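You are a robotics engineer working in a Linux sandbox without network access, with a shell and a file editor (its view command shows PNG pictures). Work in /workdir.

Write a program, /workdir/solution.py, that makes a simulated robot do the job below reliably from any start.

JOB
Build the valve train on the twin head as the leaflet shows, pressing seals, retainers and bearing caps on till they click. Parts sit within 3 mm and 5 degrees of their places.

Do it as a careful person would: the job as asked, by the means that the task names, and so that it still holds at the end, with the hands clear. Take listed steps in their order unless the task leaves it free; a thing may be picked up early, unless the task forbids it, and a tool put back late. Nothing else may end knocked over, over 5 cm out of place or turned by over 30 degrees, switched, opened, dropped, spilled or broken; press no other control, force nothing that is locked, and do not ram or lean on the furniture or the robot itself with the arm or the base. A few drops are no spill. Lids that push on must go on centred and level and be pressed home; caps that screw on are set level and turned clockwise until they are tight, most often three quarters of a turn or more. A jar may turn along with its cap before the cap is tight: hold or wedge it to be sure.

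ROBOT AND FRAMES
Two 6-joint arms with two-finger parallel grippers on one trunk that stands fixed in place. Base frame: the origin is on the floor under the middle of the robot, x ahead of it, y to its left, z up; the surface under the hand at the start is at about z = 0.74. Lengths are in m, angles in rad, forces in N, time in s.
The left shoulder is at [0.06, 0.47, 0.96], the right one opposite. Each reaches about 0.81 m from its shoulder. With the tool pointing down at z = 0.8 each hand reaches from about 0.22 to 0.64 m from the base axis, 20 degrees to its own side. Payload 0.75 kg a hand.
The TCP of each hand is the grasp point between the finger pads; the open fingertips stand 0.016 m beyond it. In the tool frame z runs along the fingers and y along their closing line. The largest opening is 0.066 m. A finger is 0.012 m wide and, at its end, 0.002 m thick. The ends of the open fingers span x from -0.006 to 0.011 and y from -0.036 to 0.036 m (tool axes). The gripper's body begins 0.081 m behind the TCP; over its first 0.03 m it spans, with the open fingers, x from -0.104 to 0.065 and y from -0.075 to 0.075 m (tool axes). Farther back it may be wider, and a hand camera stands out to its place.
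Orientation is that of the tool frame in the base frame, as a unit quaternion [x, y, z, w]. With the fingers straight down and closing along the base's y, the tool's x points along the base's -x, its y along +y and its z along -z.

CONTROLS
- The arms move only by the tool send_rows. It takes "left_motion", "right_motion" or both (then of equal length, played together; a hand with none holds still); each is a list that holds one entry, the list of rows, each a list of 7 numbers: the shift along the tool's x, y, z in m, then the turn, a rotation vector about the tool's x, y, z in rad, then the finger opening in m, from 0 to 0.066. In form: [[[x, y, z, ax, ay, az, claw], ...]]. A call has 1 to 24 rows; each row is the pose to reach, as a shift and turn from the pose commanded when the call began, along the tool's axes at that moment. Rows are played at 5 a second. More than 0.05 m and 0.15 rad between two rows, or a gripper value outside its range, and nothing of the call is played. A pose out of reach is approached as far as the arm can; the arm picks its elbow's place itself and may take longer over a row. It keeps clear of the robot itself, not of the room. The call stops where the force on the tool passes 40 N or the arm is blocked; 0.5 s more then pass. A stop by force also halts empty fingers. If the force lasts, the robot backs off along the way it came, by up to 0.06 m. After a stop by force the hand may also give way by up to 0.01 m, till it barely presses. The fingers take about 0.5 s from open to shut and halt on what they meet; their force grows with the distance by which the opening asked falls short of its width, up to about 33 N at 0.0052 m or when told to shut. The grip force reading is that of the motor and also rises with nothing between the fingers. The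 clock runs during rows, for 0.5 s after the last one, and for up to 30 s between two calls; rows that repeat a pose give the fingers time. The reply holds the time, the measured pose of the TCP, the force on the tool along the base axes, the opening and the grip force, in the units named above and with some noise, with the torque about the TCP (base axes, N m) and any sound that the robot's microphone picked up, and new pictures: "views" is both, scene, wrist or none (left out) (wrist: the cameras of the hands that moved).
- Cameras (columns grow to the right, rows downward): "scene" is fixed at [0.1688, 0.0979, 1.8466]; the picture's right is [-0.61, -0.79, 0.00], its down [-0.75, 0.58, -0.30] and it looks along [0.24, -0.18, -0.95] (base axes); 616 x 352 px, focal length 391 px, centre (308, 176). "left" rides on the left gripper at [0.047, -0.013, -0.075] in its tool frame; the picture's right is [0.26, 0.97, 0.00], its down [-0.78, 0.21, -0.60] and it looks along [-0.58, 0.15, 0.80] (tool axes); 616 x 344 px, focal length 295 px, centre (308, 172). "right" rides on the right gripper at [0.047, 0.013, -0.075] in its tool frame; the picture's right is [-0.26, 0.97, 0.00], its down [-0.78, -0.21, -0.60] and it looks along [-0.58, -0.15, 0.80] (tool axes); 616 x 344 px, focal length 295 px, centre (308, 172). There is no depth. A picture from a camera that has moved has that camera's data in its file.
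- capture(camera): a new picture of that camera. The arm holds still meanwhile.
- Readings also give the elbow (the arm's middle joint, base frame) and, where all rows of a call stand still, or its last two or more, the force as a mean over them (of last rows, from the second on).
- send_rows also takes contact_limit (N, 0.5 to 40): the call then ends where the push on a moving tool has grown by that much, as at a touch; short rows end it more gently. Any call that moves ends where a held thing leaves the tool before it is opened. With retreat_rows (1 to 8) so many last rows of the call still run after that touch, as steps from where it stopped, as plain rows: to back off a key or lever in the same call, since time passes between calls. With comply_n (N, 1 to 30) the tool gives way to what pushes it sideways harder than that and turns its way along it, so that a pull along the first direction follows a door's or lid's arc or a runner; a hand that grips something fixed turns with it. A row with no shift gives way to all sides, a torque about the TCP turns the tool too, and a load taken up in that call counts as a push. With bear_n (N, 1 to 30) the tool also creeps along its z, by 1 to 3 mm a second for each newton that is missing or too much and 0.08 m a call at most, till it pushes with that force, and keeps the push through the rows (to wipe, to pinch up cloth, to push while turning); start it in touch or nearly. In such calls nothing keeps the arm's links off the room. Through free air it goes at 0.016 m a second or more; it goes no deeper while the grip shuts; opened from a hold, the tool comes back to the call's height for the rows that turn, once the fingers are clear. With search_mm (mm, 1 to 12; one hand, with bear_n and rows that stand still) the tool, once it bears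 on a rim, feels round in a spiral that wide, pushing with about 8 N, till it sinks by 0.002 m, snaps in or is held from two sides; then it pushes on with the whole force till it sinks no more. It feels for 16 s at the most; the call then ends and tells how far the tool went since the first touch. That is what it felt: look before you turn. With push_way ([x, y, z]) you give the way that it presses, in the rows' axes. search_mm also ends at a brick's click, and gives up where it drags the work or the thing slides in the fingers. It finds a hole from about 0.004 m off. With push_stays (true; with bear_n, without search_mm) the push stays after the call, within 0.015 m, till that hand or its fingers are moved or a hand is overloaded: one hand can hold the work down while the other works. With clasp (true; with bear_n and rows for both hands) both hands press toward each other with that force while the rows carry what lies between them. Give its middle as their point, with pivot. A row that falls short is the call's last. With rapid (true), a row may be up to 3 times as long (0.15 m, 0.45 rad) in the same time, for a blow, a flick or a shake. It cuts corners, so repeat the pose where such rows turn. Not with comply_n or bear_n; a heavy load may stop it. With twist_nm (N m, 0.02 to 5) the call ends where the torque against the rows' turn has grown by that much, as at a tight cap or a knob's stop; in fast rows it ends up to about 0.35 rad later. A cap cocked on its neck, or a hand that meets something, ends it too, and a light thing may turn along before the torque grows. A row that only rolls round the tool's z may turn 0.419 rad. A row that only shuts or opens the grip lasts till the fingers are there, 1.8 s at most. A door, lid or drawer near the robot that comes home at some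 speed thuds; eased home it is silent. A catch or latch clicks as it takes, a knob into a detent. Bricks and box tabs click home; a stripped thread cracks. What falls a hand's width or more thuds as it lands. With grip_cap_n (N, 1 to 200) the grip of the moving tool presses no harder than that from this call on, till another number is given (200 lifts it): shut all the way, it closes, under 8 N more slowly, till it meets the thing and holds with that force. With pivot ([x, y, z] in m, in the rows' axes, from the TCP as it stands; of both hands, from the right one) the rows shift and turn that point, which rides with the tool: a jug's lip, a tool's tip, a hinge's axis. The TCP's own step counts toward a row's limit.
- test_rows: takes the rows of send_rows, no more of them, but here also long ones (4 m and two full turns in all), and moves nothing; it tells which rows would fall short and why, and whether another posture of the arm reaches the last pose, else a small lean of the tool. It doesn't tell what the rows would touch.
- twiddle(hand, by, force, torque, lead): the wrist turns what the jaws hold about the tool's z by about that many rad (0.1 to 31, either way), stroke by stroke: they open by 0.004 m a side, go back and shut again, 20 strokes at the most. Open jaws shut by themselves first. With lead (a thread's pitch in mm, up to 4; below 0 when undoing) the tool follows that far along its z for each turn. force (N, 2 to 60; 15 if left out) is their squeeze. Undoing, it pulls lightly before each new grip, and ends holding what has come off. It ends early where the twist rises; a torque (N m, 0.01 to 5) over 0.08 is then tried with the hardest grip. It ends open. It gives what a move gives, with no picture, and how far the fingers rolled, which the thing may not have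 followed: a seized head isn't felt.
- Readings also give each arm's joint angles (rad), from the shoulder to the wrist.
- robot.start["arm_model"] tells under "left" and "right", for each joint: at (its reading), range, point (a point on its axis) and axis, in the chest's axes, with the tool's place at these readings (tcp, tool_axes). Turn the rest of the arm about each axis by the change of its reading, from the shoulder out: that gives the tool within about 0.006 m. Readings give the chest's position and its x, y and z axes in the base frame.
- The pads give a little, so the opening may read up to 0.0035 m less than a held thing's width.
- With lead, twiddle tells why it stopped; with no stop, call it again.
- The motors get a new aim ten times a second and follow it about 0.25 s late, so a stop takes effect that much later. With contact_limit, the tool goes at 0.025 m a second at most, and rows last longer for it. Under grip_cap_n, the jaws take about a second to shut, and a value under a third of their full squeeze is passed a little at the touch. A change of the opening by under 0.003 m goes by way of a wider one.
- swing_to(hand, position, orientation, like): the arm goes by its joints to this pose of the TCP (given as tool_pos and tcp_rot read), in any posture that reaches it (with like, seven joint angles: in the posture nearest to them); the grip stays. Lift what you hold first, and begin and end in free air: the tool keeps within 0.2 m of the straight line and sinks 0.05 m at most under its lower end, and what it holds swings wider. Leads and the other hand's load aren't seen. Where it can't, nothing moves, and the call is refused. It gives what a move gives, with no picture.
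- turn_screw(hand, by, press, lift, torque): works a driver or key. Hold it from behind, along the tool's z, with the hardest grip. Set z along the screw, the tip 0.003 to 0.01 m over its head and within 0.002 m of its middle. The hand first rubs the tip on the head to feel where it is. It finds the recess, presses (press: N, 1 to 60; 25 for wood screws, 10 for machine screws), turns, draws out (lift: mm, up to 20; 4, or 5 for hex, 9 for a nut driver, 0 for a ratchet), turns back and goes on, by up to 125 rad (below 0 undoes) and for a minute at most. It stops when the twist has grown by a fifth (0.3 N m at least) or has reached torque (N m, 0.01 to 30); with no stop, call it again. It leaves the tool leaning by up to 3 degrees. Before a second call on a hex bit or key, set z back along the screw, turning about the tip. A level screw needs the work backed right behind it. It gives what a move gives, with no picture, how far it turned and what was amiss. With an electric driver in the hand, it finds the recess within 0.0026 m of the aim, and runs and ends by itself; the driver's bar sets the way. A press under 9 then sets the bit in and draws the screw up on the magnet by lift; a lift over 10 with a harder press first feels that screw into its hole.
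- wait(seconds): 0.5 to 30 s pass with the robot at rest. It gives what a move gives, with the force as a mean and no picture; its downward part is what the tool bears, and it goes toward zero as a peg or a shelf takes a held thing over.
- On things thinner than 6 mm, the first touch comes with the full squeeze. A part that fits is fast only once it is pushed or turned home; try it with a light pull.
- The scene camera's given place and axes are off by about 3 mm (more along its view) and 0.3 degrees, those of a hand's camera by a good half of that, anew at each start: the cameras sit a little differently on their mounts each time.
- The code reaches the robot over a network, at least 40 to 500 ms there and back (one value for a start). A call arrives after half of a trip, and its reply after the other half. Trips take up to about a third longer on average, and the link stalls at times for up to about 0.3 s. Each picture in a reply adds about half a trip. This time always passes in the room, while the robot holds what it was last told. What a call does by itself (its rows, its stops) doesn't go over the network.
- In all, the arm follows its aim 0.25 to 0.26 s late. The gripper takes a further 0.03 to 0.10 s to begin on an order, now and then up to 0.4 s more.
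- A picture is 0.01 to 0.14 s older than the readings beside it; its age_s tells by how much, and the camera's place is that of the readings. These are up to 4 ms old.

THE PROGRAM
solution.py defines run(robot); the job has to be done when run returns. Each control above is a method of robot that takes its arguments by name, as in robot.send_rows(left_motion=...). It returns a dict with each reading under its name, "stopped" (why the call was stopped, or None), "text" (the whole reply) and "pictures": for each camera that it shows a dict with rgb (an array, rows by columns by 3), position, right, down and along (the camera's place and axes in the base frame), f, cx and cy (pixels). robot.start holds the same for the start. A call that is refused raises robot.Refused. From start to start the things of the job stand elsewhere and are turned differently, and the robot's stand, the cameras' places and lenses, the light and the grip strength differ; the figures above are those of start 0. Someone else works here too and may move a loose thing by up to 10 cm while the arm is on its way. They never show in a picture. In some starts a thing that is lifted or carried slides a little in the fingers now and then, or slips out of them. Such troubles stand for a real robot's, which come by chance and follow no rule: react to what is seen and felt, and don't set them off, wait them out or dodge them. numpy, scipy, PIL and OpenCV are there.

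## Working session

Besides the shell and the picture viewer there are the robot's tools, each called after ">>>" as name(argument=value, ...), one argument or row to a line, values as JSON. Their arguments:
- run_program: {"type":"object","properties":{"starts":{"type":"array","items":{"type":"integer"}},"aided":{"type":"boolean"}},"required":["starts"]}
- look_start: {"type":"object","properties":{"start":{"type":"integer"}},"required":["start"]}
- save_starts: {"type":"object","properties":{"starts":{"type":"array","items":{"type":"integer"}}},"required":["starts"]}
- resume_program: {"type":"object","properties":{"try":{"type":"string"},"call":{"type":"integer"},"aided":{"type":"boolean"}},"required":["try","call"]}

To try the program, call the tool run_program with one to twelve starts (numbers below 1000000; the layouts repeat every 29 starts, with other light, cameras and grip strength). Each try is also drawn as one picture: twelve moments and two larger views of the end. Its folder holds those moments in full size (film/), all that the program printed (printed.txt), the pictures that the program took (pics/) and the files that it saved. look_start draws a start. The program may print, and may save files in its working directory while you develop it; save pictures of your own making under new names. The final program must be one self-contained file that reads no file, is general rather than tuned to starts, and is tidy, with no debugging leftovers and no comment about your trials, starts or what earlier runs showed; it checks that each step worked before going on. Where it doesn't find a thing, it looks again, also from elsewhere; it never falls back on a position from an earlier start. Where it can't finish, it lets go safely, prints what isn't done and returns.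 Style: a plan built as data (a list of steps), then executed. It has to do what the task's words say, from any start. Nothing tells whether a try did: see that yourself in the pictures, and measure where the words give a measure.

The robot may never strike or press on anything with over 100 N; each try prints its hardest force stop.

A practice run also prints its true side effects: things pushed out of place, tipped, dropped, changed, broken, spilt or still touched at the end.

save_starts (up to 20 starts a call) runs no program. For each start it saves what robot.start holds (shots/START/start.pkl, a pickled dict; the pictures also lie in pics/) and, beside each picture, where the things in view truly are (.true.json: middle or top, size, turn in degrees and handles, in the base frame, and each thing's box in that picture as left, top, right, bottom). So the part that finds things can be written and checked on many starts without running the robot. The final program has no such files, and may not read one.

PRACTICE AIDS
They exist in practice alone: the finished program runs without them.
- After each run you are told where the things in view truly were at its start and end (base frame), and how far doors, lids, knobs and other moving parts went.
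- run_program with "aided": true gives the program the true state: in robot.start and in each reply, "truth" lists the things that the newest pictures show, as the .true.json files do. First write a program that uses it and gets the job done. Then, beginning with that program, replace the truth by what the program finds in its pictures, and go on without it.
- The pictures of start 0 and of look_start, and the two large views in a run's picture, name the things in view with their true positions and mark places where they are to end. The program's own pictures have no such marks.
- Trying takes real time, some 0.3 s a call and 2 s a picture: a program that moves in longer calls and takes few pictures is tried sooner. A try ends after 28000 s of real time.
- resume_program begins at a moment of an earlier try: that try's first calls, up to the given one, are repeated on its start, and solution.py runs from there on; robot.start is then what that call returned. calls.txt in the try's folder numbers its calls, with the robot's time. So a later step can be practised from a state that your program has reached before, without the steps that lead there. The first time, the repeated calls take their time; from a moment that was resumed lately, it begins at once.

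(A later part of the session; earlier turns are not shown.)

```bash
cd /workdir && cat src/i_place.py src/k_plan.py
```

```text
# ---------------------------------------------------------------- getting about, and looking

# Places of the left tool (x, y, z, azimuth, tilt) from which its camera covers its half of the table.
SURVEY = ((0.50, 0.30, 0.95, -15, -25), (0.50, 0.40, 0.95, 30, -12), (0.45, 0.55, 0.95, -105, -25),
          (0.58, 0.45, 1.00, -90, -33), (0.25, 0.55, 0.95, -105, -25), (0.25, 0.45, 1.00, -75, -37),
          (0.25, 0.25, 1.00, -105, -25), (0.40, 0.25, 0.98, -75, 0), (0.50, 0.20, 0.98, -90, 0),
          (0.45, 0.20, 0.98, -120, -12), (0.50, 0.20, 0.98, -135, -12))
# How those places change from one survey to the next.
VARIANTS = ((0, 0, 0, 0, 0), (-0.02, 0.03, 0, 20, 6), (0, 0.02, 0, -20, 6), (-0.03, 0.05, 0.02, 35, 12))
PARKED = (0.40, 0.52, 1.0, 8, 0)
# Above everything that lies loose.
HEADROOM = TABLE + 65 * MM
# The kinds in the order in which they are looked for: the large and the coloured ones first.
SOUGHT = (HOUSING, CAMSHAFT, SPRING, SEAL, RETAINER, CAP, TAPPET)
SURE = 0.35
# Where a thing is in the camera's frame for a close look, and for one that takes in all of a large part.
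CLOSE, WIDE = (0, 0, 0.24), (0, -0.08, 0.33)


def mirrored(arm, x, y, z, azimuth, tilt):
    side = 1 if arm.hand == "left" else -1
    return Pose((x, side * y, z), leaning(side * azimuth * DEG, tilt * DEG))


def lifted(arm, q, height):
    """The posture q with the tool raised to at least that height, and drawn in if the arm needs that."""
    pose, shoulder, raised = arm.pose_at(q), SHOULDERS[arm.hand], q.copy()
    if pose.p[2] < height:
        wrist = pose.p + (height - pose.p[2]) * EZ - WRIST * pose.r[:, 2] - shoulder
        wrist[:2] *= min(math.sqrt(max(0.59 ** 2 - wrist[2] ** 2, 0.1)) / norm(wrist[:2]), 1)
        raised[1:3] = within_limits(arm, Pose(shoulder + wrist + WRIST * pose.r[:, 2], pose.r))[1:3]
        raised[4] = min(q[4] + (q - raised)[1:3].sum() * math.cos(q[3]), HIGHEST[4])
    return raised


def within_limits(arm, pose):
    return np.clip(arm.joints_for(pose), LOWEST, HIGHEST)


class Workplace:
    """The arms, and what they know of the table."""

    def __init__(self, robot):
        self.arms = [Arm(robot, hand) for hand in HANDS]
        self.world = World()
        self.surveys = 0

    def travel(self, arm, goal, load=None, without=None, look=False):
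        """Goes to the goal by the lowest way that clears everything. load: points of what is held."""
        arm.anchor()
        bodies, end = self.world.obstacles(without), within_limits(arm, goal)
        points = both_fingers(max(arm.claw, arm.gap))[::3]
        points = points if load is None else np.vstack([points, load])
        ways = []
        for height in np.r_[0, np.arange(0.84, 1.07, 0.035)]:
            corners = [arm.q, lifted(arm, arm.q, height), lifted(arm, end, height), end]
            path = [q for a, b in zip(corners, corners[1:]) if norm(b - a) > 1e-3 for q in arm.sweep(a, b)] or [end]
            fine = [arm.q] + [a + (b - a) * s for a, b in zip([arm.q] + path, path) for s in (0.34, 0.67, 1)]
            tools = [arm.pose_at(q) for q in fine]
            moved = np.array([tool(points) for tool in tools])
            room = np.minimum(np.minimum(clearance(moved, 0, bodies), body_room(arm, tools, bodies)),
                              moved[..., 2].min(1) - HEADROOM + 22 * MM)
            away = [np.linalg.norm(moved[:, 0, :2] - moved[i, 0, :2], axis=1) for i in (0, -1)]
            needed = np.minimum(np.minimum(room[0] + away[0] / 4, room[-1] + away[1] / 4) - 3 * MM, 22 * MM)
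            ways.append(((room - needed).min(), path))
            if (room >= needed).all():
                break
        path = max(ways, key=lambda way: way[0])[1]
        note("travel", arm.hand, height, len(path), (room - needed).min() / MM)
        if arm.run(path, rest=int(look), look=look):
            raise Mishap("the arm was stopped on its way")

    def park(self, but=None):
        for arm in self.arms:
            if arm is not but and norm(arm.pose.p - mirrored(arm, *PARKED).p) > 0.05:
                self.travel(arm, mirrored(arm, *PARKED))

    def stand_clear(self):
        for _ in range(3):
            with suppress(Mishap):
                return self.park()

    def both_to(self, place, look=False):
        for arm in self.arms:
            arm.anchor()
        paths = {arm: arm.sweep(arm.q, within_limits(arm, mirrored(arm, *place))) for arm in self.arms}
        play_together({arm: arm.aims_for(path) for arm, path in paths.items()}, 1, look)

    def survey(self):
        """Both hands look over the whole table, each time from other places."""
        if self.world.head:
            self.park()
        views = []
        for place in np.add(SURVEY, VARIANTS[self.surveys % len(VARIANTS)]):
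            self.both_to(place, look=True)
            views += [arm.look() for arm in self.arms]
        self.both_to(PARKED)
        self.surveys += 1
        return views

    def get_bearings(self):
        """Finds the head, learns from it how the arms err, and finds all that lies about."""
        world, views, sightings = self.world, [], []
        while min(sum(s.arm is arm for s in sightings) for arm in self.arms) < 2:
            if self.surveys == len(VARIANTS):
                raise Mishap("the head is not to be seen")
            for view in self.survey():
                views.append(view)
                fit = find_head(view)
                sightings += [Sighting(view, fit)] if fit.share > 0.5 and fit.count > 150 else []
        head = calibrate(self.arms, sightings)
        for view in views:
            view.pose = view.arm.pose_at(view.q) @ view.arm.mount
        world.head = labelled(head, views)
        note("head", len(sightings), world.head.p / MM, world.head.yaw / DEG)
        world.keep_out += find_leaflet(views, world)
        world.fixtures += [(BOARD.shape, level(*b.pose.p[:2], TABLE, b.pose.yaw)) for b in find(BOARD, views, world, 1)]
        world.table = find_table(views, world)
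        note("table", world.table / MM)
        self.take_stock(views)
        cradled = [part for part in world.loose(CAMSHAFT) if part.pose.p[2] > TABLE + 23 * MM]
        for rest in cradled or find(REST, views, world, 1, world.table + np.outer((1, -1), (0.02, 0.02))):
            world.fixtures.append((REST.shape, level(*rest.pose.p[:2], TABLE, rest.pose.yaw)))

    def take_stock(self, views):
        """Finds anew all parts that are not yet seated."""
        world = self.world
        world.parts = []
        for kind in SOUGHT:
            count = len(world.free_seats(kind))
            world.parts += find(kind, views, world, count + 3 * (kind in world.dropped and not kind.large)) if count else []
            note("stock", kind.name, *[brief(part) for part in world.loose(kind)])

    def look_around(self, spot, sight=CLOSE):
        """Views of a spot, one after the other, from sides that differ as much as they can."""
        bodies, options = self.world.obstacles(), []
        for arm, tilt in itertools.product(self.arms, (-25, -5, 15)):
            tools = [Pose(spot - r @ arm.mount(sight), r) for r in (leaning(heading, tilt * DEG) for heading in HEADINGS)]
            tools = [over_table(tool, OPEN, HEADROOM) for tool in tools]
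            costs = reach_costs(arm, tools, OPEN, bodies, 0) + crowding(finger_room(tools, OPEN, bodies), 15 * MM, 30 * MM)
            costs += [0.03 * tilt + 5 * hidden(spot[None], tool(arm.mount.p), bodies, -15 * MM)[0] for tool in tools]
            options += [(cost, arm, tool) for cost, tool in zip(costs, tools) if cost < NO_WAY]
        used = []
        for _ in range(min(len(options), 3)):
            options.sort(key=lambda option: option[0] + sum(3 * math.cos(option[2].yaw - yaw) for yaw in used))
            _, arm, tool = options.pop(0)
            used.append(tool.yaw)
            self.park(but=arm)
            self.travel(arm, tool, look=True)
            yield arm.look()

    def spot(self, part, views, reach):
        """The part as the views show it, where it was or within reach of there."""
        seen = identify(part.kind, views, self.world, [(part.pose, 0.7 + 5 * (part.lean > 4 * DEG), 1)], part)
        area = part.middle[:2] + np.outer((-1, 1), (1, 1)) * (reach + part.kind.size.max() / 2)
        rivals = find(part.kind, views, self.world, 1, area, part)
        seen = next((rival for rival in rivals if self.world.belief(rival) > self.world.belief(seen) + 0.05 * part.kind.large), seen)
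        note("spot", brief(part), "->", brief(seen))
        mark(views[-1], part.kind, seen.pose)
        return seen

    def check_seated(self, part, seat, views=()):
        """Books a part as seated if these views, or others from elsewhere, show it so. Returns whether they do."""
        spot = (self.world.head @ seat)(part.kind.middle)
        seated = any(shows_seated(view, self.world, part.kind, seat) for view in itertools.chain(views, self.look_around(spot)))
        if seated:
            self.world.book_seated(part, seat)
        return seated

    def check_lodged(self, kind):
        """Books those parts without a catch that have come to lie rightly in a seat."""
        for part in self.world.loose(kind):
            seat = self.world.seat_under(part)
            if seat and not kind.click:
                self.check_seated(part, seat)

    def seek(self, part, *poses):
        """Looks from several sides for a part, round each pose that it may have. Forgets it if it doesn't show."""
        world = self.world
        for pose in poses or [part.pose]:
            part.pose, views = pose, []
            for view, least in zip(self.look_around(part.middle, WIDE if part.kind.large else CLOSE), (0.6, 0.5, SURE)):
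                views.append(view)
                seen = self.spot(part, views, 0.13)
                if world.belief(seen) > least and (len(views) > 1 or not world.on_head(seen)):
                    part.pose, part.score = seen.pose, seen.score
                    return
        world.phantoms += [] if poses else [(part.kind, part.middle)]
        world.parts.remove(part)

    def look_closer(self, kind):
        for part in self.world.loose(kind):
            self.seek(part)

    def look_everywhere(self, kind):
        """Takes stock anew, mistrusting what has been taken for this kind so far."""
        self.world.phantoms += [(kind, part.middle) for part in self.world.loose(kind)]
        self.take_stock(self.survey())


# ---------------------------------------------------------------- the plan

Step = namedtuple("Step", "kind words")
PLAN = [Step(SEAL, "press the four stem seals on, green side up, till they click"),
        Step(SPRING, "set the four valve springs over the stems"),
        Step(RETAINER, "press the four spring retainers on till they click"),
        Step(HOUSING, "set the cam housing on its dowels"),
        Step(TAPPET, "put the four tappets in, closed side up"),
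        Step(CAMSHAFT, "lay the camshaft in, its sprocket at the label's end"),
        Step(CAP, "press the two bearing caps on till they click")]


def install(place, kind):
    """Fills all seats of a kind, looking again and trying again where need be."""
    world, searches = place.world, [place.look_closer, place.look_everywhere] * len(VARIANTS)
    for _ in range(20 + 6 * len(kind.seats)):
        if not world.free_seats(kind):
            return
        try:
            move = Planner(place.arms, world).next_move(kind) if world.loose(kind) else None
            if move:
                note("==", move.part.kind.name, move.arm.hand, "cost", move.cost, "tilt", move.grip.tilt / DEG, brief(move.part), "to", move.seat.p / MM if move.seat else move.target.p * 100)
                carry_out(place, move)
            elif searches:
                searches.pop(0)(kind)
                place.check_lodged(kind)
            else:
                break
        except Mishap as mishap:
            print(f"{kind.name}: {mishap}")
            note("MISHAP", mishap)
    if world.free_seats(kind):
        raise Mishap(f"{len(world.free_seats(kind))} of {len(kind.seats)} seats for a {kind.name} are still empty")


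def carry_out(place, move):
    carry = Carry(place, move)
    try:
        carry.do()
    except Astray as mishap:
        print(f"{move.part.kind.name}: {mishap}")
        note("ASTRAY", mishap)
        place.seek(move.part, *carry.falls)
        place.check_lodged(move.part.kind)


def run(robot):
    place, steps = Workplace(robot), list(PLAN)
    try:
        place.get_bearings()
        while steps:
            install(place, steps[0].kind)
            print("Done:", steps.pop(0).words)
    except Mishap as mishap:
        print("Giving up:", mishap)
        for step in steps:
            print("Not done:", step.words)
    place.stand_clear()
```

```bash
cd /workdir && cat src/j_carry.py
```

```text
# ---------------------------------------------------------------- carrying one part

def in_axes(weight, r):
    """A weight matrix given in the axes r, in base axes."""
    both = np.kron(np.eye(2), r)
    return both @ weight @ both.T


def tilt_of(tool):
    return -math.asin(tool.r[2, 0])


class Carry:
    """One move in the doing: takes the part, then seats it or sets it down."""

    STEP = 4.5 * MM

    def __init__(self, place, move):
        self.place, self.world, self.move = place, place.world, move
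        self.arm, self.part, self.grip, self.kind = move.arm, move.part, move.grip, move.part.kind
        self.head = self.world.head
        self.held, self.last_held, self.falls = None, move.source, []
        self.from_afar = self.kind.large or self.world.on_head(self.part)
        turns = (0.4, 0.4, 0.15) if self.kind.large else (1, 1, 2 if self.kind.round else 0.6)
        self.slack = np.r_[SLACK[:3], np.array(turns) * DEG]

    def do(self):
        if not self.approach():
            return
        try:
            self.take()
            if self.move.seat:
                self.seat()
            else:
                self.set_down(self.move.target)
        except Mishap:
            self.withdraw()
            raise
        if self.move.seat:
            self.confirm()

    # ---- picking up

    @property
    def grasp(self):
        return self.grip.grasp(self.part.pose)

    def hover(self):
        above = (self.grasp @ Pose((8 * MM, 0, -45 * MM))).shifted((0.06 if self.kind.large else 0.02) * EZ)
        self.arm.claw = OPEN
        self.place.park(but=self.arm)
        self.place.travel(self.arm, above, look=True)

    def approach(self):
        """Looks at the part again. Returns whether the move still suits the way it lies."""
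        part, source = self.part, self.move.source
        part.pose = source
        if self.from_afar:
            self.place.seek(part)
        else:
            self.hover()
            seen = self.place.spot(part, [self.arm.look()], 0.02)
            if seen.score < SURE:
                self.fail_grip("it is not where it was seen")
            part.pose, part.score = seen.pose, seen.score
        part.pose = part.like(source)
        change = part.pose.step_from(source)
        note("change", change / U6)
        if part not in self.world.parts or norm(change[:3]) > 15 * MM or norm(change[3:]) > 15 * DEG:
            return False
        for other in self.world.parts:
            if other is not part and norm(other.middle - part.middle) < 0.07 and norm(change[:2]) < 6 * MM:
                other.pose = other.pose.shifted(change[:3] * (1, 1, 0))
        return finger_room([self.grasp], self.grip.opening, self.world.obstacles(without=part))[0] > -2 * MM

    def sight_source(self, distance):
        """Sees from close by just where the part lies."""
        part, view = self.part, self.arm.look()
        guesses = [part.pose.shifted(shift) for shift in around(distance, EX, EY)]
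        prior = spread(2, 0.7 + 3 * (part.lean > 4 * DEG), 2, 0.8)
        fit = fit_closely(self.kind, view, guesses, prior, distance, self.world.bodies(without=part))
        note("mouth", fit.share, fit.count, likeness(self.kind, view, fit.pose)[0], fit.pose.step_from(part.pose) / U6)
        mark(view, self.kind, fit.pose)
        if fit.share < 0.25:
            self.fail_grip("it has gone from under the fingers")
        part.pose = fit.pose

    def take(self):
        arm, part, kind, grip = self.arm, self.part, self.kind, self.grip
        if self.from_afar:
            self.hover()
            self.sight_source(4 * MM)
        top = part.pose(kind.corners)[:, 2].max()
        rise = np.clip(top + 4 * MM - self.grasp(lowest_tip(self.grasp))[2], 8 * MM, 22 * MM)
        arm.claw = grip.opening
        arm.run(arm.straight(self.grasp.shifted(rise * EZ)), rest=1, look=True)
        self.sight_source(3 * MM)
        goal = self.grasp
        arm.run(arm.straight(goal.shifted(2.5 * MM * EZ), step=8 * MM))
        if arm.settle(goal, PAD) > 3 * MM:
            self.fail_grip("the fingers met something on their way down")
        note("at", arm.miss(goal, PAD) / MM, arm.force)
        arm.grip(0)
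        note("shut", arm.gap / MM, arm.miss(goal, PAD) / MM)
        if not self.gripping:
            self.world.phantoms += [(kind, part.middle)] * (arm.gap < 5 * MM)
            self.fail_grip("the fingers did not close on it")
        held, pad = arm.pose.inv @ part.pose, grip.tool(PAD)
        across = held.r @ about_z(grip.azimuth) @ EY
        self.held = held.nudged(np.r_[0, -held(pad)[1], 0, turn_of(turn_between(across, EY))], held(pad))
        for _ in range(3):
            if kind.large and burden(arm, arm.pose) > LIFTABLE + 0.01:
                self.haul()
        self.rise()

    def haul(self):
        """Drags a part that lies too far out to be lifted nearer to the shoulder, by a straight way that is free."""
        arm, here, bodies = self.arm, self.arm.pose, self.world.obstacles(without=self.part)
        points, ends = np.vstack([self.load, both_fingers(arm.gap)[::3]]), [here]
        for heading in HEADINGS:
            tools = [here.shifted(about_z(heading) @ EX * way) for way in np.arange(0, 0.25, 0.01)]
            room = np.minimum(clearance(np.array([tool(points) for tool in tools]), 0, bodies), body_room(arm, tools, bodies))
            free = (room >= min(room[0] - 1 * MM, 8 * MM)) & [strain(arm, tool) < NO_WAY for tool in tools]
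            ends += tools[:np.append(free, False).argmin()]
        end = min(ends, key=lambda tool: max(burden(arm, tool), LIFTABLE) + 0.03 * norm(tool.p - here.p))
        arm.anchor()
        arm.run(arm.straight(end.shifted(-1 * MM * EZ), step=0.01))
        note("haul", (end.p - here.p) / MM, burden(arm, here) / MM, burden(arm, arm.pose) / MM, arm.miss(end, PAD) / MM, arm.force)
        self.check_grip()
        self.part.pose = self.move.source = arm.pose @ self.held

    def fail_grip(self, why):
        self.world.failed_grips.append(self.grasp)
        raise Astray(why)

    @property
    def gripping(self):
        return self.arm.claw == 0 and abs(self.arm.gap - self.grip.width + 1 * MM) < 3 * MM

    def check_grip(self):
        if not self.gripping:
            raise Astray("it has slipped out of the fingers")
        self.last_held = self.arm.pose @ self.held

    @property
    def load(self):
        return self.held(self.kind.lattice)

    def rise(self):
        """Goes straight up till the fingers, and what they hold, are clear of what stands below."""
        arm = self.arm
        points = arm.pose(self.load if self.held and self.gripping else lowest_tip(arm.pose)[None])
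        tops = [pose(np.array(shape.bounds))[:, 2].max() for shape, pose in self.world.bodies(without=self.part)
                if shape.distance(pose.inv(points)).min() < 0.03]
        tops += [] if self.held else [self.part.pose(self.kind.corners)[:, 2].max() - 10 * MM]
        height = max(max(tops, default=0) + 15 * MM, HEADROOM) - points[:, 2].min()
        arm.run(arm.straight(arm.pose.shifted(max(height, 10 * MM) * EZ), step=15 * MM))

    def carry_to(self, tool):
        self.check_grip()
        try:
            self.place.travel(self.arm, tool, self.load, self.part, look=True)
        finally:
            self.check_grip()

    def withdraw(self):
        """After a mishap: puts back what is still held, and takes the open hand out of the way."""
        arm = self.arm
        for _ in range(2):
            if self.held and self.gripping:
                with suppress(Mishap):
                    self.rise()
                    return self.set_down(self.move.source)
        if self.held:
            self.world.dropped.add(self.kind)
            first, last = (self.landed(pose) for pose in (self.last_held, arm.pose @ self.held))
            self.falls = [first, last] if norm((first.p - last.p)[:2]) > 0.07 else [last]
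            self.part.pose = last
        self.held = None
        arm.grip(max(self.grip.parting, arm.gap + 4 * MM))
        self.rise()
        arm.grip(OPEN)

    def landed(self, pose, heading=None, lean=0.0):
        """The pose in which the part would rest below this one."""
        x, y, _ = pose(self.kind.middle)
        return resting(self.kind, x, y, pose.yaw if heading is None else heading, lean, float(self.world.floor(x, y)))

    # ---- putting down

    def sight_part(self, view, distance):
        """Sees how the part sits in the fingers, where it may have slid or turned."""
        tool = self.arm.pose
        sigma = np.r_[np.array([3, 0.5, 3]) * MM, np.array([1, 6, 1]) * DEG]
        prior, guess = in_axes(np.diag(sigma ** -2.0), tool.r), tool @ self.held
        slips = [np.r_[shift, 0, 0, 0] for shift in around(1.5 * distance, tool.r[:, 0], tool.r[:, 2])]
        slips += [np.r_[0, 0, 0, angle * DEG * tool.r[:, 1]] for angle in (-5, 5, -11, 11, -19, 19, -28, 28)]
        guesses = [guess.nudged(slip, tool(PAD)) for slip in slips]
        fit = fit_closely(self.kind, view, guesses, prior, distance, pivot=tool(PAD))
        note("hold", fit.share, fit.count, (tool.inv @ fit.pose @ guess.inv @ tool @ Pose(PAD)).step_from(Pose(PAD)) / U6)
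        mark(view, self.kind, fit.pose)
        if fit.share > 0.25:
            self.held = tool.inv @ fit.pose
        return fit.share > 0.25

    def tool_to_rest(self, target):
        """The tool's pose that brings the part down at the target, turned rightly if the arm can do that."""
        tool = target @ self.held.inv
        if strain(self.arm, tool) == NO_WAY or not -48 * DEG < tilt_of(tool) < 55 * DEG:
            tool = target @ self.grip.tool
            tool = tool.shifted((target(self.kind.corners)[:, 2].min() - tool(self.load)[:, 2].min()) * EZ)
        return over_table(tool, self.grip.opening)

    def set_down(self, target):
        arm, kind = self.arm, self.kind
        self.carry_to(self.tool_to_rest(target).shifted(0.06 * EZ))
        self.sight_part(arm.look(), 4 * MM)
        goal = self.tool_to_rest(target)
        arm.run(arm.straight(goal.shifted(6 * MM * EZ)))
        self.check_grip()
        arm.run(arm.straight(goal.shifted(-2 * MM * EZ), step=3 * MM))
        note("set", -arm.miss(goal, PAD) / MM, arm.force)
        self.part.pose = target
        if not kind.large:
            lean = round(self.part.lean / (math.pi / 2)) * math.pi / 2
            heading = math.atan2(target.r[1, 2], target.r[0, 2]) if lean == math.pi / 2 else None
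            self.part.pose = self.landed(target, heading, lean)
        self.let_go(self.grip.opening)
        self.rise()

    def let_go(self, opening):
        self.arm.ease()
        self.held = None
        self.arm.grip(opening)

    # ---- seating

    @property
    def target(self):
        """Where the part belongs, by the latest sight of the head."""
        return self.head @ self.world.head.inv @ self.move.target

    def tool_for(self, height):
        return (self.target @ self.held.inv).shifted(height * EZ)

    @property
    def height(self):
        return (self.arm.pose @ self.held).p[2] - self.target.p[2]

    @property
    def offside(self):
        """How far the part's foot is beside its seat, at whichever end is worse."""
        half = np.zeros(3) if self.kind.round else 0.4 * self.kind.size * (1, 1, 0)
        return np.linalg.norm(self.arm.miss(self.tool_for(0), self.held([half, -half]))[:, :2], axis=1).max()

    @property
    def lowest(self):
        """The height down to which the fingers can take the part."""
        tool = self.tool_for(0)
        return max(self.kind.floor + 0.5 * MM - tool(lowest_tip(tool))[2] + self.target.p[2], -1.5 * MM)

    @property
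    def is_in(self):
        return self.height < self.kind.home or (self.kind.click and self.arm.clicked)

    def sight(self, distance):
        """Sees the part in the fingers, and where the head stands as this arm, in this posture, reckons."""
        arm, view = self.arm, self.arm.look()
        self.check_grip()
        if not self.sight_part(view, distance):
            raise Mishap("it is not clear how it sits in the fingers")
        self.head = fit_head(view, self.world, self.head, self.move.seat, distance, [(self.kind.shape, arm.pose @ self.held)])
        tool = self.tool_for(max(self.lowest, 0))
        if (not -12 * DEG < tilt_of(tool) < max(self.grip.tilt, 25 * DEG) + 10 * DEG or strain(arm, tool) == NO_WAY
                or self.lowest > self.kind.home - 1 * MM):
            raise Mishap("it has shifted too far in the fingers")

    def centre(self, height):
        """Brings the part's foot exactly over its seat, sinking no lower than the height."""
        for _ in range(4):
            note("centre", self.height / MM, -self.arm.miss(self.tool_for(0), self.held.p)[:2] / MM, self.offside / MM)
            if self.offside > 0.6 * MM:
                self.arm.steer(self.tool_for(max(self.height - 0.5 * MM, height)), self.held.p, self.slack * (1, 1, 2, 1, 1, 1))

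    def lower(self, end):
        """Lowers the part step by step to a height over its seat, or till something holds it up or turns it aside."""
        arm, stalls, unloaded = self.arm, 0, math.inf
        while self.height > end + 0.8 * MM and stalls < 2 and not (self.kind.click and arm.clicked):
            before, step = self.height, min(self.height - end, self.STEP)
            stopped = arm.steer(self.tool_for(before - step), self.held.p, self.slack)
            note("lower", (before - step) / MM, -arm.miss(self.tool_for(0), self.held.p) / MM, arm.force)
            self.check_grip()
            stalls = stalls + 1 if before - self.height < 0.4 * step else 0
            unloaded = min(unloaded, max(arm.force[2], 2))
            if stopped or arm.force[2] > unloaded + 9 or self.offside > 5 * MM:
                break

    def feel_round(self, width):
        """Lets the arm feel for the fit. Returns whether the part sank, and takes the seat to be where it did."""
        arm, before = self.arm, self.height
        arm.play([], rest=4, bear_n=8, search_mm=width, push_way=(arm.pose.r.T @ -EZ).tolist())
        note("felt", -arm.miss(self.tool_for(0), self.held.p) / MM, arm.force)
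        self.check_grip()
        sank = before - self.height > 1.8 * MM and self.offside < (width + 3) * MM
        if sank:
            self.held = arm.pose.inv @ self.target.shifted(self.height * EZ)
        return sank

    def insert(self, width):
        """From above the seat: takes aim and goes down as far as the fingers can. Returns whether the part is in."""
        arm, kind = self.arm, self.kind
        self.sight(4 * MM)
        arm.run(arm.straight(self.tool_for(kind.entry + 8 * MM)), rest=1, look=True)
        self.sight(2 * MM)
        if kind.entry - kind.gate > 5 * MM:
            self.centre(kind.entry + 3 * MM)
            self.lower(kind.gate + 7 * MM)
            if self.height > kind.gate + 10 * MM:
                return False
            self.sight(2 * MM)
        self.centre(kind.gate + 3 * MM)
        self.lower(self.lowest)
        for _ in range(2):
            if self.is_in or self.offside > 5 * MM or not self.feel_round(width):
                break
            self.lower(self.lowest)
        return self.is_in and self.offside < 5 * MM

    def press(self, point):
        """Presses harder bit by bit till the part clicks."""
        arm = self.arm
        for _ in range(7):
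            if arm.clicked or arm.force[2] > 26 or arm.push(point, 2.5 * MM):
                break
            note("press", arm.pose(point)[2] / MM - self.target.p[2] / MM, arm.force)

    def press_on_top(self):
        """Presses a part that has been let go with the fingertips on its top."""
        arm, top = self.arm, self.target(self.kind.shape.bounds[1] * EZ)
        tip = lowest_tip(arm.pose)
        touch = arm.pose.shifted(top - arm.pose(tip))
        arm.run(arm.straight(arm.pose.shifted((top[2] + 14 * MM - arm.pose(tip)[2]) * EZ)))
        arm.claw = min(0.55 * self.grip.width, 16 * MM)
        arm.run(arm.straight(touch.shifted(11 * MM * EZ)), rest=2)
        for height in (7, 3, -1):
            arm.steer(touch.shifted(height * MM * EZ), tip)
        self.press(tip)
        arm.ease()
        arm.run(arm.straight(arm.pose.shifted(6 * MM * EZ)))

    def seat(self):
        arm, kind = self.arm, self.kind
        for width in (3, 4):
            self.carry_to(self.tool_for(kind.entry + 22 * MM))
            arm.clicked = False
            if self.insert(width):
                break
            arm.ease()
            self.rise()
        else:
            self.world.failed_grips.append(self.tool_for(0))
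            raise Mishap("it does not go into its seat")
        if kind.click and self.lowest <= 0:
            self.press(self.held.p)
        self.part.pose = self.target
        self.let_go(self.grip.parting)
        for _ in range(2):
            if kind.click and not arm.clicked:
                self.press_on_top()
        self.rise()

    def confirm(self):
        """Books the part as seated if it has clicked and not come off since or, if it has no catch, shows in its seat."""
        arm, kind, seat = self.arm, self.kind, self.move.seat
        arm.claw = OPEN
        if kind.click and arm.clicked:
            self.world.book_seated(self.part, seat)
        elif kind.click or not self.place.check_seated(self.part, seat, [] if kind.large else [arm.look(anew=True)]):
            self.world.dropped.add(kind)
            raise Astray("it is not home in its seat")
```

```bash
cd /workdir && export OMP_NUM_THREADS=1 && grep -n '==\|ASTRAY\|MISHAP' runs/020_start44/notes.txt | tail -30; cat runs/020_start44/printed.txt | tail -20; cat dev/nt.sh
```

```text
10:[14 33s] == stem seal right cost 0.47 tilt 4.0 0.77(300,-33,6|0) to [63.  0. 65.]
36:[37 96s] == stem seal right cost 0.65 tilt 13.0 0.73(370,37,6|0) to [21.  0. 65.]
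41:[42 106s] ASTRAY it has gone from under the fingers
45:[44 114s] == stem seal right cost 0.68 tilt 13.0 0.79(302,71,6|1) to [21.  0. 65.]
73:[69 156s] == stem seal left cost 2.56 tilt 4.0 0.86(524,262,12|0) to [-63.   0.  65.]
108:[106 205s] == stem seal left cost 2.82 tilt 13.0 0.83(565,291,12|0) to [-21.   0.  65.]
137:[131 240s] == valve spring left cost 0.04 tilt 4.0 0.72(363,117,18|0) to [-63.   0.  62.]
168:[154 273s] == valve spring left cost 0.74 tilt 20.0 0.77(593,119,17|0) to [21.  0. 62.]
204:[183 315s] == valve spring right cost 0.9 tilt 20.0 0.71(588,-88,17|0) to [63.  0. 62.]
240:[212 359s] == valve spring left cost 0.62 tilt 13.0 0.61(317,386,23|1) to [-21.   0.  62.]
277:[242 406s] == spring retainer left cost 1.59 tilt 13.0 0.80(529,219,11|0) to [-21.   0.  95.]
300:[264 438s] == spring retainer left cost 1.57 tilt 4.0 0.65(320,295,11|0) to [-63.   0.  95.]
320:[289 473s] == spring retainer left cost 2.7 tilt 26.0 0.60(660,171,5|0) to [21.  0. 95.]
342:[314 506s] == spring retainer left cost 6.98 tilt 32.0 0.47(502,169,7|31) to [63.  0. 95.]
372:[348 548s] == cam housing right cost 1.64 tilt 20.0 0.73(359,-351,24|0) to [ 0.   0.  81.5]
404:[375 596s] == tappet left cost 1.43 tilt 4.0 0.81(493,496,12|0) to [-63.   0.  86.]
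428:[394 627s] == tappet right cost 1.53 tilt 4.0 0.78(356,-38,11|1) to [63.  0. 86.]
451:[415 662s] == tappet left cost 1.97 tilt 13.0 0.67(581,434,14|12) to [-21.   0.  86.]
475:[438 698s] == tappet right cost 2.24 tilt 20.0 0.68(287,141,12|0) to [21.  0. 86.]
499:[461 737s] == camshaft right cost 2.62 tilt 26.0 0.67(515,-291,19|4) to [  0.    0.  123.7]
538:[493 821s] ASTRAY it is not home in its seat
558:[503 870s] == camshaft right cost 5.51 tilt 26.0 0.39(471,-8,127|1) to [  0.    0.  123.7]
575:[518 913s] ASTRAY it has slipped out of the fingers
597:[550 1024s] == camshaft right cost 4.28 tilt 4.0 0.20(249,-594,17|3) to [35.5  3.6 76. ]
620:[579 1134s] == camshaft right cost 4.49 tilt 4.0 0.19(248,-575,17|3) to [35.5  3.6 76. ]
stem seal: it has gone from under the fingers
Done: press the four stem seals on, green side up, till they click
Done: set the four valve springs over the stems
Done: press the four spring retainers on till they click
Done: set the cam housing on its dowels
Done: put the four tappets in, closed side up
camshaft: it is not home in its seat
camshaft: it has slipped out of the fingers
Giving up: 1 of 1 seats for a camshaft are still empty
Not done: lay the camshaft in, its sprocket at the label's end
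Not done: press the two bearing caps on till they click
#!/bin/sh
# run from to [pattern]
awk -v a=$2 -v b=$3 '{n=substr($1,2)+0} n>=a && n<=b' /workdir/runs/$(echo $1 | sed 's/_/_start/')/notes.txt | grep -E "${4:-.}" | sed -E 's/ +/ /g; s/\[ /[/g; s/ [0-9]+s\]/]/' | cut -c1-${5:-170}
```

```bash
cd /workdir && cat src/c_things.py src/g_world.py
```

```text
# ---------------------------------------------------------------- the things of the job (sizes in mm)

TABLE = 0.74
STEMS = (-63, -21, 21, 63)
STEM_TIP = 106.5
DOWEL_TOP = 90.7
HOUSING_FOOT = 81.5
HOUSING_TOP = HOUSING_FOOT + 21
TOWER_TOP = 42.2
AXLE = HOUSING_FOOT + TOWER_TOP


def head_shape():
    """Its x points to the sprocket's end, and z up from the table."""
    shape = Shape(2.5)
    shape.box(-134.7, 134.7, -59.6, 59.6, 0.2, 12, "tb")
    shape.box(-112.9, 112.9, -41.9, 41.9, 12, 58.2, "tu")
    shape.box(-110, 110, -39.25, 39.25, 12, 62, "t")
    shape.rectangle(59.7, 110.2, -56.8, -47.1, 12)
    for end in (1, -1):
        shape.box(end * 86.4, end * 109.4, -25.3, 25.3, 62, 81.4, "tu")
        shape.rod((end * 98, 0, 81.4), (end * 98, 0, DOWEL_TOP - 2), 3.7, "sa")
        shape.ring((end * 98, 0, DOWEL_TOP), 2.5)
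        for side in (1, -1):
            shape.ring((end * 126, side * 51, 12.2), 5.5)
    shape.spacing = 1.5
    for x in STEMS:
        shape.rod((x, 0, 73.5), (x, 0, STEM_TIP), 2.65, "sb")
        shape.rod((x, 0, 63.3), (x, 0, 73.5), 4.5, "sab")
        shape.rod((x, 0, 62), (x, 0, 63.3), 9, "b")
    return shape


def seal_shape():
    shape = Shape(0.8)
    shape.rod((0, 0, 0.2), (0, 0, 9), 7, "sa")
    shape.rod((0, 0, 9.5), (0, 0, 13), 6.4, "sab")
    shape.ring((0, 0, 13), 3)
    shape.ring((0, 0, 0), 5.7)
    return shape


def spring_shape():
    shape = Shape(1.5)
    shape.rod((0, 0, 0.7), (0, 0, 35.3), 11.5, "sab")
    return shape


def wire_shape():
    """A spring, coil by coil."""
    shape, turns = Shape(9), np.linspace(0, 6, 73)
    heights = np.interp(turns, (0, 0.63, 5.37, 6), (1.45, 1.6, 34.4, 34.55))
    points = np.c_[10.6 * np.cos(2 * math.pi * turns), 10.6 * np.sin(2 * math.pi * turns), heights]
        shape.rod(a, b, 1.22)
    return shape


def retainer_shape():
    shape = Shape(1.0)
    shape.rod((0, 0, 3.5), (0, 0, 11), 12, "sab")
    shape.rod((0, 0, 0), (0, 0, 3.5), 8.15, "a")
    shape.ring((0, 0, 11), 5.2)
    shape.ring((0, 0, 0), 3.1)
    return shape


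def tappet_shape():
    shape = Shape(1.2)
    shape.rod((0, 0, 0.6), (0, 0, 23), 15, "sa")
    shape.rod((0, 0, 23), (0, 0, 24), 14.3, "b")
    shape.ring((0, 0, 0.6), 13.3)
    return shape


def housing_shape():
    shape = Shape(2.0)
    shape.box(-110.5, 110.5, -25.4, 25.4, 0, 21, "tbu")
    for x in STEMS:
        shape.bore(x, 15.75, 0, 21)
    for end in (1, -1):
        shape.box(end * 88.5, end * 107.5, -25.4, 25.4, 21, 32)
        for side in (1, -1):
            shape.box(end * 88.5, end * 107.5, side * 10.1, side * 25.4, 21, TOWER_TOP, "t")
            shape.rod((end * 98.2, side * 18, TOWER_TOP), (end * 98.2, side * 18, 48.5), 2.5, "sb")
            for x in (88.5, 107.5):
                shape.line((end * x, side * 25.4, 21), (end * x, side * 25.4, TOWER_TOP))
    return shape


def camshaft_shape():
    """Its x runs along the shaft to the sprocket, from midway between the journals."""
    shape = Shape(1.5)

    def piece(x0, x1, radius, edges):
        shape.rod((x0, 0, 0), (x1, 0, 0), radius, edges)

    breaks = [-83.8] + [x + side * 6 for x in STEMS for side in (-1, 1)] + [83.8]
    for x0, x1 in zip(breaks[::2], breaks[1::2]):
        piece(x0, x1, 7.6, "sab")
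    for x in STEMS:
        piece(x - 6, x + 6, 12, "")
    for end in (1, -1):
        piece(end * 84, end * 86, 12.2, "a")
        piece(end * 86, end * 108.2, 9.8, "sb")
    piece(108.2, 115, 7.6, "s")
    piece(115, 120.5, 20, "sab")
    return shape


def cap_shape():
    """Its x runs along the camshaft."""
    shape = Shape(1.2)
    shape.box(-8.55, 8.55, -24.65, 24.65, 16.7, 18, "t")
    shape.box(-9.9, 9.9, -25, 25, 0, 16.7)
    for side in (1, -1):
        shape.ring((0, side * 18, 18), 3.5)
        shape.ring((side * 9.9, 0, -1), 10.1, (EY, EZ), (20, 160))
        shape.line((-9.9, side * 25, 0.3), (9.9, side * 25, 0.3))
        shape.line((-9.9, side * 10, 0), (9.9, side * 10, 0))
        shape.ring((0, side * 18, 0), 2.8)
        for end in (1, -1):
            shape.line((end * 9.9, side * 10, 0.3), (end * 9.9, side * 25, 0.3))
            shape.line((end * 9.9, side * 25, 0), (end * 9.9, side * 25, 16.7))
    return shape


def rest_shape():
    shape = Shape()
    shape.box(-110, 110, -22, 22, 0, 6, "t")
    for end in (1, -1):
        shape.box(end * 91, end * 105, -19, 19, 6, 19)
        for side in (1, -1):
            shape.box(end * 91, end * 105, side * 11, side * 19, 6, 31)
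    return shape


def board_shape():
    shape = Shape(3.0)
    shape.box(-125, 125, -135, 135, 0, 6, "t")
    return shape


def leaflet_shape():
    """Its sheet leans back along x, from the front edge of its base."""
    shape = Shape(4.0)
    shape.box(-97, 97, -210, 210, 0, 1, "t")
    for z in range(0, 265, 15):
        shape.box(0.73 * z - 97, 97, -210, 210, z, z + 15)
    return shape


def seal_skin():
    """Where a seal is green, and where it is not."""
    green, other = Shape(), Shape()
    green.rod((0, 0, 9.2), (0, 0, 13), 6.4)
    green.rod((0, 0, 3), (0, 0, 9.2), 5.7)
    other.rod((0, 0, 0), (0, 0, 9.1), 7)
    green.bore(0, 2.8, 9, 13)
    other.bore(0, 5.7, 0, 3)
    return green, other


def camshaft_skin():
    """Where the camshaft is black, and where it is not."""
    shaft, other = Shape(), Shape()
    shaft.rod((-110, 0, 0), (115, 0, 0), 7.6)
    shaft.rod((115, 0, 0), (120.5, 0, 0), 20)
    for x0, x1, radius in [(x - 6, x + 6, 12) for x in STEMS] + [(-108, -84, 10), (84, 108, 10)]:
        other.rod((x0, 0, 0), (x1, 0, 0), radius)
    return shaft, other


class Looks:
    """How a thing shows: its shape, its colour and where it has it, and the height (mm) of its clearest outline."""

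    def __init__(self, shape, colour, edges, rim, skin=None, symmetry=0):
        self.shape, self.colour, self.edges, self.rim = shape, colour, edges, rim * MM
        self.skin = skin or (shape, Shape())
        self.round = not symmetry
        self.spins = np.arange(symmetry or 24) * 2 * math.pi / (symmetry or 24)
        low, high = shape.bounds
        self.middle, self.size = (low + high) / 2, high - low
        self.large = self.size.max() > 0.1
        self.corners = np.array(list(itertools.product(*zip(low, high))))
        self.lattice = np.array(list(itertools.product(*map(np.linspace, low, high, 3 + (self.size // 0.03).astype(int) * self.large))))

    def core(self, share):
        """Points throughout so much of the thing's box."""
        return self.middle + share * (self.lattice - self.middle)


class Kind(Looks):
    """A kind of part: how it looks, where the fingertips take it, and its seats on the head.

    On the way down to a seat its foot passes three heights: below entry it may touch something, below gate the fit
    is close, below home it is past every ledge. The fingertips must stay above the height floor.
    From close by it is fitted with the shape and paint of detail, starting from each of some poses that look alike.
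    """

    def __init__(self, name, looks, widths, tips, seats, entry, gate, home, floor, click=False, detail=None, alike=()):
        super().__init__(*looks)
        self.name, self.widths, self.click, self.alike = name, widths, click, alike
        self.detail = Looks(*detail) if detail else self
        self.tips = np.array(tips) * MM
        self.seats = [Pose(np.array(seat) * MM) for seat in seats]
        self.entry, self.gate, self.home, self.floor = (np.array([entry, gate, home, floor]) - seats[0][2]) * MM

    def width(self, azimuth):
        """How wide it is for fingers that lean toward this azimuth of its own frame."""
        return MM * (self.widths if self.round else self.widths[round(azimuth / DEG) % 360])


def on_stems(z):
    return [(x, 0, z) for x in STEMS]


HEAD = head_shape()
BOARD = Looks(board_shape(), white, plain, 6, None, 2)
REST = Looks(rest_shape(), grey, plain, 6, None, 2)
LEAFLET = Looks(leaflet_shape(), grey, plain, 1, None, 2)
SEAL = Kind("stem seal", (seal_shape(), rubber, rubber_edges, 12, seal_skin()), 14, (0, 0, 2.5), on_stems(65),
            entry=STEM_TIP, gate=STEM_TIP, home=71, floor=63.5, click=True)
SPRING = Kind("valve spring", (spring_shape(), coil, coil_edges, 18), 23.6, (0, 0, 21), on_stems(62),
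              entry=STEM_TIP, gate=78, home=70, floor=63.5,
              detail=(wire_shape(), coil, wire_edges, 18), alike=[level(0, 0, 0, i * math.pi / 3) for i in range(6)])
RETAINER = Kind("spring retainer", (retainer_shape(), black, lightened, 11), 24, (0, 0, 4.3), on_stems(95),
                entry=STEM_TIP, gate=STEM_TIP, home=102, floor=97.5, click=True)
HOUSING = Kind("cam housing", (housing_shape(), grey, plain, 21, None, 2), {0: 52, 180: 52}, (0, 0, 5), [(0, 0, HOUSING_FOOT)],
               entry=STEM_TIP, gate=DOWEL_TOP, home=HOUSING_FOOT + 4, floor=63.5)
TAPPET = Kind("tappet", (tappet_shape(), metal, plain, 24), 30, (0, 0, 14.5), on_stems(86),
              entry=STEM_TIP, gate=HOUSING_TOP, home=97, floor=HOUSING_TOP + 1)
CAMSHAFT = Kind("camshaft", (camshaft_shape(), black, lightened, 0, camshaft_skin(), 1), {0: 16, 180: 16}, (1, 0, -4.5),
                [(0, 0, AXLE)], entry=AXLE + 14, gate=AXLE + 12, home=AXLE + 4, floor=111,
                alike=[level(x * MM, 0, 0) for x in (0, -5, 5, -10, 10, -15, 15)])
CAP = Kind("bearing cap", (cap_shape(), metal, plain, 18, None, 2), {0: 52, 90: 20, 180: 52, 270: 20}, (0, 0, 5),
           [(end * 98.2, 0, AXLE) for end in (1, -1)],
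           entry=AXLE + 8, gate=AXLE + 6.3, home=AXLE + 4.5, floor=AXLE, click=True)


class Part:
    """A loose part, where it was last seen."""

    def __init__(self, kind, pose, score=1.0):
        self.kind, self.pose, self.score = kind, pose, score

    @property
    def middle(self):
        return self.pose(self.kind.middle)

    @property
    def lean(self):
        return angle_between(self.pose.r[:, 2], EZ)

    def like(self, other):
        """Of the poses that the part's symmetry makes the same, the one nearest to the other."""
        kind, pose = self.kind, self.pose
        if kind is SPRING and pose.r[:, 2] @ other.r[:, 2] < 0:
            pose = pose @ END_FOR_END
        if kind.round:
            return Pose(pose.p, turn_between(other.r[:, 2], pose.r[:, 2]) @ other.r)
        return max((pose @ level(0, 0, 0, spin) for spin in kind.spins), key=lambda p: p.r[:, 0] @ other.r[:, 0])


END_FOR_END = Pose(2 * SPRING.middle, about_y(math.pi))


# ---------------------------------------------------------------- what is known of the table

def stand_shape():
    """The robot's own stand."""
    shape = Shape()
    shape.box(-200, 176, -700, 700, 0, 100)
    return shape


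def top_at(x, y, bodies):
    """The height of the table, or of the highest block of the level bodies on it, at these places."""
    height = np.full(np.shape(x), TABLE)
    for shape, pose in bodies:
        c, s = pose.r[:2, 0]
        u, v = c * (x - pose.p[0]) + s * (y - pose.p[1]), c * (y - pose.p[1]) - s * (x - pose.p[0])
        for low, high in shape.boxes:
            inside = (u > low[0]) & (u < high[0]) & (v > low[1]) & (v < high[1])
            height = np.where(inside, np.maximum(height, pose.p[2] + high[2]), height)
    return height


class World:
    def __init__(self):
        self.head = self.table = None
        self.fixtures = []
        self.keep_out = [(stand_shape(), level(0, 0, TABLE))]
        self.parts = []
        self.seated = []
        self.dropped = set()
        self.phantoms = []
        self.failed_grips = []

    def loose(self, kind):
        return [part for part in self.parts if part.kind is kind]

    def on_head(self, part):
        return top_at(*part.middle[:2], [(HEAD, self.head)]) > TABLE

    def belief(self, part):
        """A part's score, lowered where the eye has been deceived before and among the many edges of the head."""
        deceived = sum(kind is part.kind and norm(place - part.middle) < 0.012 for kind, place in self.phantoms)
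        on_block = self.floor(*part.middle[:2]) > TABLE + 8 * MM
        return part.score * (0.9 ** deceived if part.kind.large else 0.6 ** deceived * 0.8 ** on_block)

    def free_seats(self, kind):
        return [seat for seat in kind.seats if (kind, seat) not in self.seated]

    def seat_under(self, part):
        """The free seat in or just over which a part has lodged, if it has."""
        for seat in self.free_seats(part.kind) if part.kind in self.dropped else ():
            off = part.like(self.head @ seat).step_from(self.head @ seat)
            if norm(off[:2]) < 6 * MM and -4 * MM < off[2] < 25 * MM and norm(off[3:]) < 20 * DEG:
                return seat
        return None

    def book_seated(self, part, seat):
        self.parts.remove(part)
        self.seated.append((part.kind, seat))
        self.parts = [other for other in self.parts if self.free_seats(other.kind)]

    def assembly(self):
        """The head and what has been seated on it, in the head's frame."""
        return [(HEAD, Pose())] + [(kind.shape, seat) for kind, seat in self.seated]

    def fixed(self):
        return self.fixtures + [(shape, self.head @ seat) for shape, seat in self.assembly() if self.head]

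    def bodies(self, without=None):
        return self.fixed() + [(part.kind.shape, part.pose) for part in self.parts if part is not without]

    def obstacles(self, without=None):
        return self.keep_out + self.bodies(without)

    def floor(self, x, y):
        """The height on which something would come to lie at these places."""
        return top_at(x, y, self.fixed())

    def free_spots(self, part, away_from=None):
        """Spots spread over the mat where the part has room, the middle ones first, each with the headings that fit."""
        kind, bodies = part.kind, self.obstacles(without=part)
        grid = np.array([(x, y) for x in np.arange(0.25, 0.6, 0.015) for y in np.arange(-0.45, 0.46, 0.015)])
        along = np.linspace(-1, 1, 9) * max(kind.size[0] - kind.size[1], 0) / 2
        radius = max(kind.size[1], kind.size[2] * kind.round) / 2
        room = []
        for heading in HEADINGS[:8] if along.any() else HEADINGS[:1]:
            spine = grid[:, None] + along[:, None] * (math.cos(heading), math.sin(heading))
            points = np.concatenate([spine, np.full(spine.shape[:2] + (1,), TABLE + 3 * MM)], 2)
            inside = np.minimum(spine - self.table[0], self.table[1] - spine).min((1, 2))
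            room.append(np.minimum(clearance(points, radius, bodies), inside - radius - 0.03))
        room = np.resize(room, (len(HEADINGS), len(grid))).T
        worth = np.minimum(room.max(1), 0.03) - 0.02 * abs(grid[:, 1])
        shunned = 0.14 + kind.size[0] / 2 if away_from else 0.04 * (part.lean < UPRIGHT)
        worth[(room.max(1) < 12 * MM) | (np.linalg.norm(grid - (away_from or part).middle[:2], axis=1) < shunned)] = -1
        spots = []
        while len(spots) < 24 and worth.max() > -1:
            i = worth.argmax()
            spots.append((*grid[i], HEADINGS[room[i] >= 12 * MM]))
            worth[np.linalg.norm(grid - grid[i], axis=1) < 0.09] = -1
        return spots
```

```bash
cd /workdir && export OMP_NUM_THREADS=1 && dev/nt.sh 020_44 461 620 '.' 220 | grep -v travel | head -120; grep -h 'confirm' runs/020_start*/notes.txt | awk '{print}' | sed -E 's/ +/ /g' | cut -c1-150 | wc -l
```

```text
[461] head 0.67 338.02 [-0.1 -0. -0.1 0.2 0.3 -0. ]
[461] confirm 0.91 79.75 0.85 [[1.2 0.9 -1. ] [1.1 1.1 -1. ]]
[461] == camshaft right cost 2.62 tilt 26.0 0.67(515,-291,19|4) to [0. 0. 123.7]
[462] spot 0.67(515,-291,19|4) -> 0.58(516,-290,20|3)
[464] spot 0.67(515,-291,19|4) -> 0.61(514,-291,19|4)
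[464] change [-1.2 -0.3 -0.2 -0.3 0. 0.2]
[466] mouth 0.53 80.38 0.45 [0.4 1.4 -0.3 1.5 -0. 0.3]
[467] mouth 0.63 109.79 0.4 [-0.9 -2.1 1.5 -0.3 0. -0.4]
[469] at [-0.3 -0.3 -0.4] [1. 0. 2.1]
[470] shut 15.4 [-0.5 -0.1 -0.3]
[472] hold 0.7 92.83 [-1.5 0.3 2.5 -0. -0.7 0. ]
[472] head 0.76 156.0 [-0.4 0.8 -0.3 -0.1 0.6 0.2]
[473] hold 0.65 84.52 [-0.1 -0. 0.4 -0. -0.1 -0.1]
[473] head 0.77 188.28 [0.4 1.5 -0.3 -0.1 0.1 -0.1]
[473] centre 12.45 [-5.1 -5.2] 7.76
[474] centre 15.24 [2.3 1.6] 3.09
[475] centre 14.82 [1.4 1.3] 2.06
[476] centre 11.25 [-0.6 -0.7] 1.02
[478] lower 7.92 [3. 1.4 12. ] [-4.2 -5.1 -3.7]
[479] lower 7.51 [-0.8 1. 5.8] [9.7 8. 6.4]
[480] lower 1.28 [-0.6 1.1 5.7] [0.3 0.1 9.1]
[481] lower 1.19 [-0.6 1.9 4.5] [-4.6 -5.3 11.8]
[482] ! stopped in row 5 (right hand): it sank and bears again, or is held from two sides; the commanded pose is now the measured one the right tool went since the first touch: [-0.0011, -0.0049, -0.0046] / stopped in ro
[482] felt [-1.8 -3.2 0.2] [-2.7 -0.2 -4.4]
[483] lower -1.5 [0.1 0.1 0.1] [0.7 1.2 -1.5]
[484] lower -1.5 [0.1 0.1 0.1] [2.2 0.7 0.1]
[489] head 0.76 741.67 [-0.1 -0.7 -0.2 -0.1 -0.5 0.1]
[489] confirm 0.58 183.82 0.33 [[-2.1 -1.6 2.2] [-5.5 -1.6 5.3]]
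[491] head 0.69 519.69 [-1.6 -1.4 -1.9 0.2 -0.6 0. ]
[491] confirm 0.47 141.44 0.39 [[1.5 2.9 4.7] [0.4 3. 1.2]]
[493] head 0.7 501.39 [-1.3 0.9 -1.8 -0.1 -0.5 -0. ]
[493] confirm 0.52 181.76 0.52 [[0.5 -4.2 1.9] [1.4 -4.2 4.5]]
[493] ASTRAY it is not home in its seat
[494] spot 0.61(474,-2,123|1) -> 0.39(471,-8,127|1)
[496] spot 0.61(474,-2,123|1) -> 0.44(471,-8,127|1)
[498] spot 0.61(474,-2,123|1) -> 0.39(471,-8,127|1)
[499] head 0.74 737.04 [0.2 -0.8 0.1 -0.1 -0.6 0. ]
[499] confirm 0.58 184.87 0.34 [[-2.3 -1.7 2. ] [-5.1 -1.6 5. ]]
[501] head 0.69 494.1 [-1.5 -0.7 -1.1 0.2 -0.4 -0.1]
[501] confirm 0.53 166.26 0.4 [[2. 3.7 5.9] [0.5 3.8 0.9]]
[503] head 0.63 462.99 [-1.5 1. -1.6 -0.1 -0.5 0. ]
[503] confirm 0.54 185.9 0.52 [[0.6 -4.2 2.2] [1.2 -4.1 4.1]]
[503] == camshaft right cost 5.51 tilt 26.0 0.39(471,-8,127|1) to [0. 0. 123.7]
[504] spot 0.39(471,-8,127|1) -> 0.37(471,-8,128|1)
[506] spot 0.39(471,-8,127|1) -> 0.46(472,-3,126|1)
[508] spot 0.39(471,-8,127|1) -> 0.43(472,-3,126|1)
[508] change [0.8 4.7 -0.3 1. 0. 0.4]
[509] mouth 0.54 72.69 0.4 [0.6 2.1 -0.8 -2.7 -0. -0.4]
[510] mouth 0.6 100.96 0.35 [-0.5 -4.8 -0.7 1.7 0. 0.4]
[513] at [0.4 -0.4 1.4] [-10.1 -8.5 -1. ]
[514] shut 15.4 [-0.2 -0.8 1.9]
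[515] ! stopped in row 7 (right hand): the held thing left the tool; the commanded pose is now the measured one stopped in row 7 (right hand): the held thing left the tool; the commanded pose is now the measured one
[515] haul [-77.8 -77.8 0. ] 588.4 548.01 [-48.6 -51.3 -5.1] [-6.3 -5.4 -0.7]
[518] ASTRAY it has slipped out of the fingers
[520] spot 0.43(443,-32,82|0) -> 0.17(252,-115,16|3)
[522] spot 0.43(443,-32,82|0) -> 0.17(252,-115,16|3)
[524] spot 0.43(443,-32,82|0) -> 0.05(441,-28,82|0)
[538] stock cam housing
[538] stock camshaft
[538] stock valve spring
[538] stock stem seal
[538] stock spring retainer
[538] stock bearing cap 0.55(318,-120,9|1) 0.53(582,-237,10|0)
[538] stock tappet
[550] stock cam housing
[550] stock camshaft 0.20(249,-594,17|3)
[550] stock valve spring
[550] stock stem seal
[550] stock spring retainer
[550] stock bearing cap 0.62(583,-238,10|0) 0.52(316,-120,9|0)
[550] stock tappet
[550] == camshaft right cost 4.28 tilt 4.0 0.20(249,-594,17|3) to [35.5 3.6 76. ]
[551] spot 0.20(249,-594,17|3) -> 0.08(250,-599,17|3)
[552] spot 0.20(249,-594,17|3) -> 0.08(250,-599,17|3)
[554] spot 0.20(249,-594,17|3) -> 0.08(250,-599,17|3)
[554] change [0. 0. 0. 0. 0. 0.]
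[567] stock cam housing
[567] stock camshaft
[567] stock valve spring
[567] stock stem seal
[567] stock spring retainer
[567] stock bearing cap 0.53(582,-238,10|0) 0.42(318,-121,9|1)
[567] stock tappet
[579] stock cam housing
[579] stock camshaft 0.19(248,-575,17|3)
[579] stock valve spring
[579] stock stem seal
[579] stock spring retainer
[579] stock bearing cap 0.55(318,-119,10|0) 0.54(583,-238,10|0)
[579] stock tappet
[579] == camshaft right cost 4.49 tilt 4.0 0.19(248,-575,17|3) to [35.5 3.6 76. ]
[580] spot 0.19(248,-575,17|3) -> 0.06(250,-570,16|3)
[581] spot 0.19(248,-575,17|3) -> 0.18(247,-778,30|0)
[583] spot 0.19(248,-575,17|3) -> 0.21(247,-812,30|0)
[583] change [0. 0. 0. 0. 0. 0.]
[584] cpu 204.61
143
```

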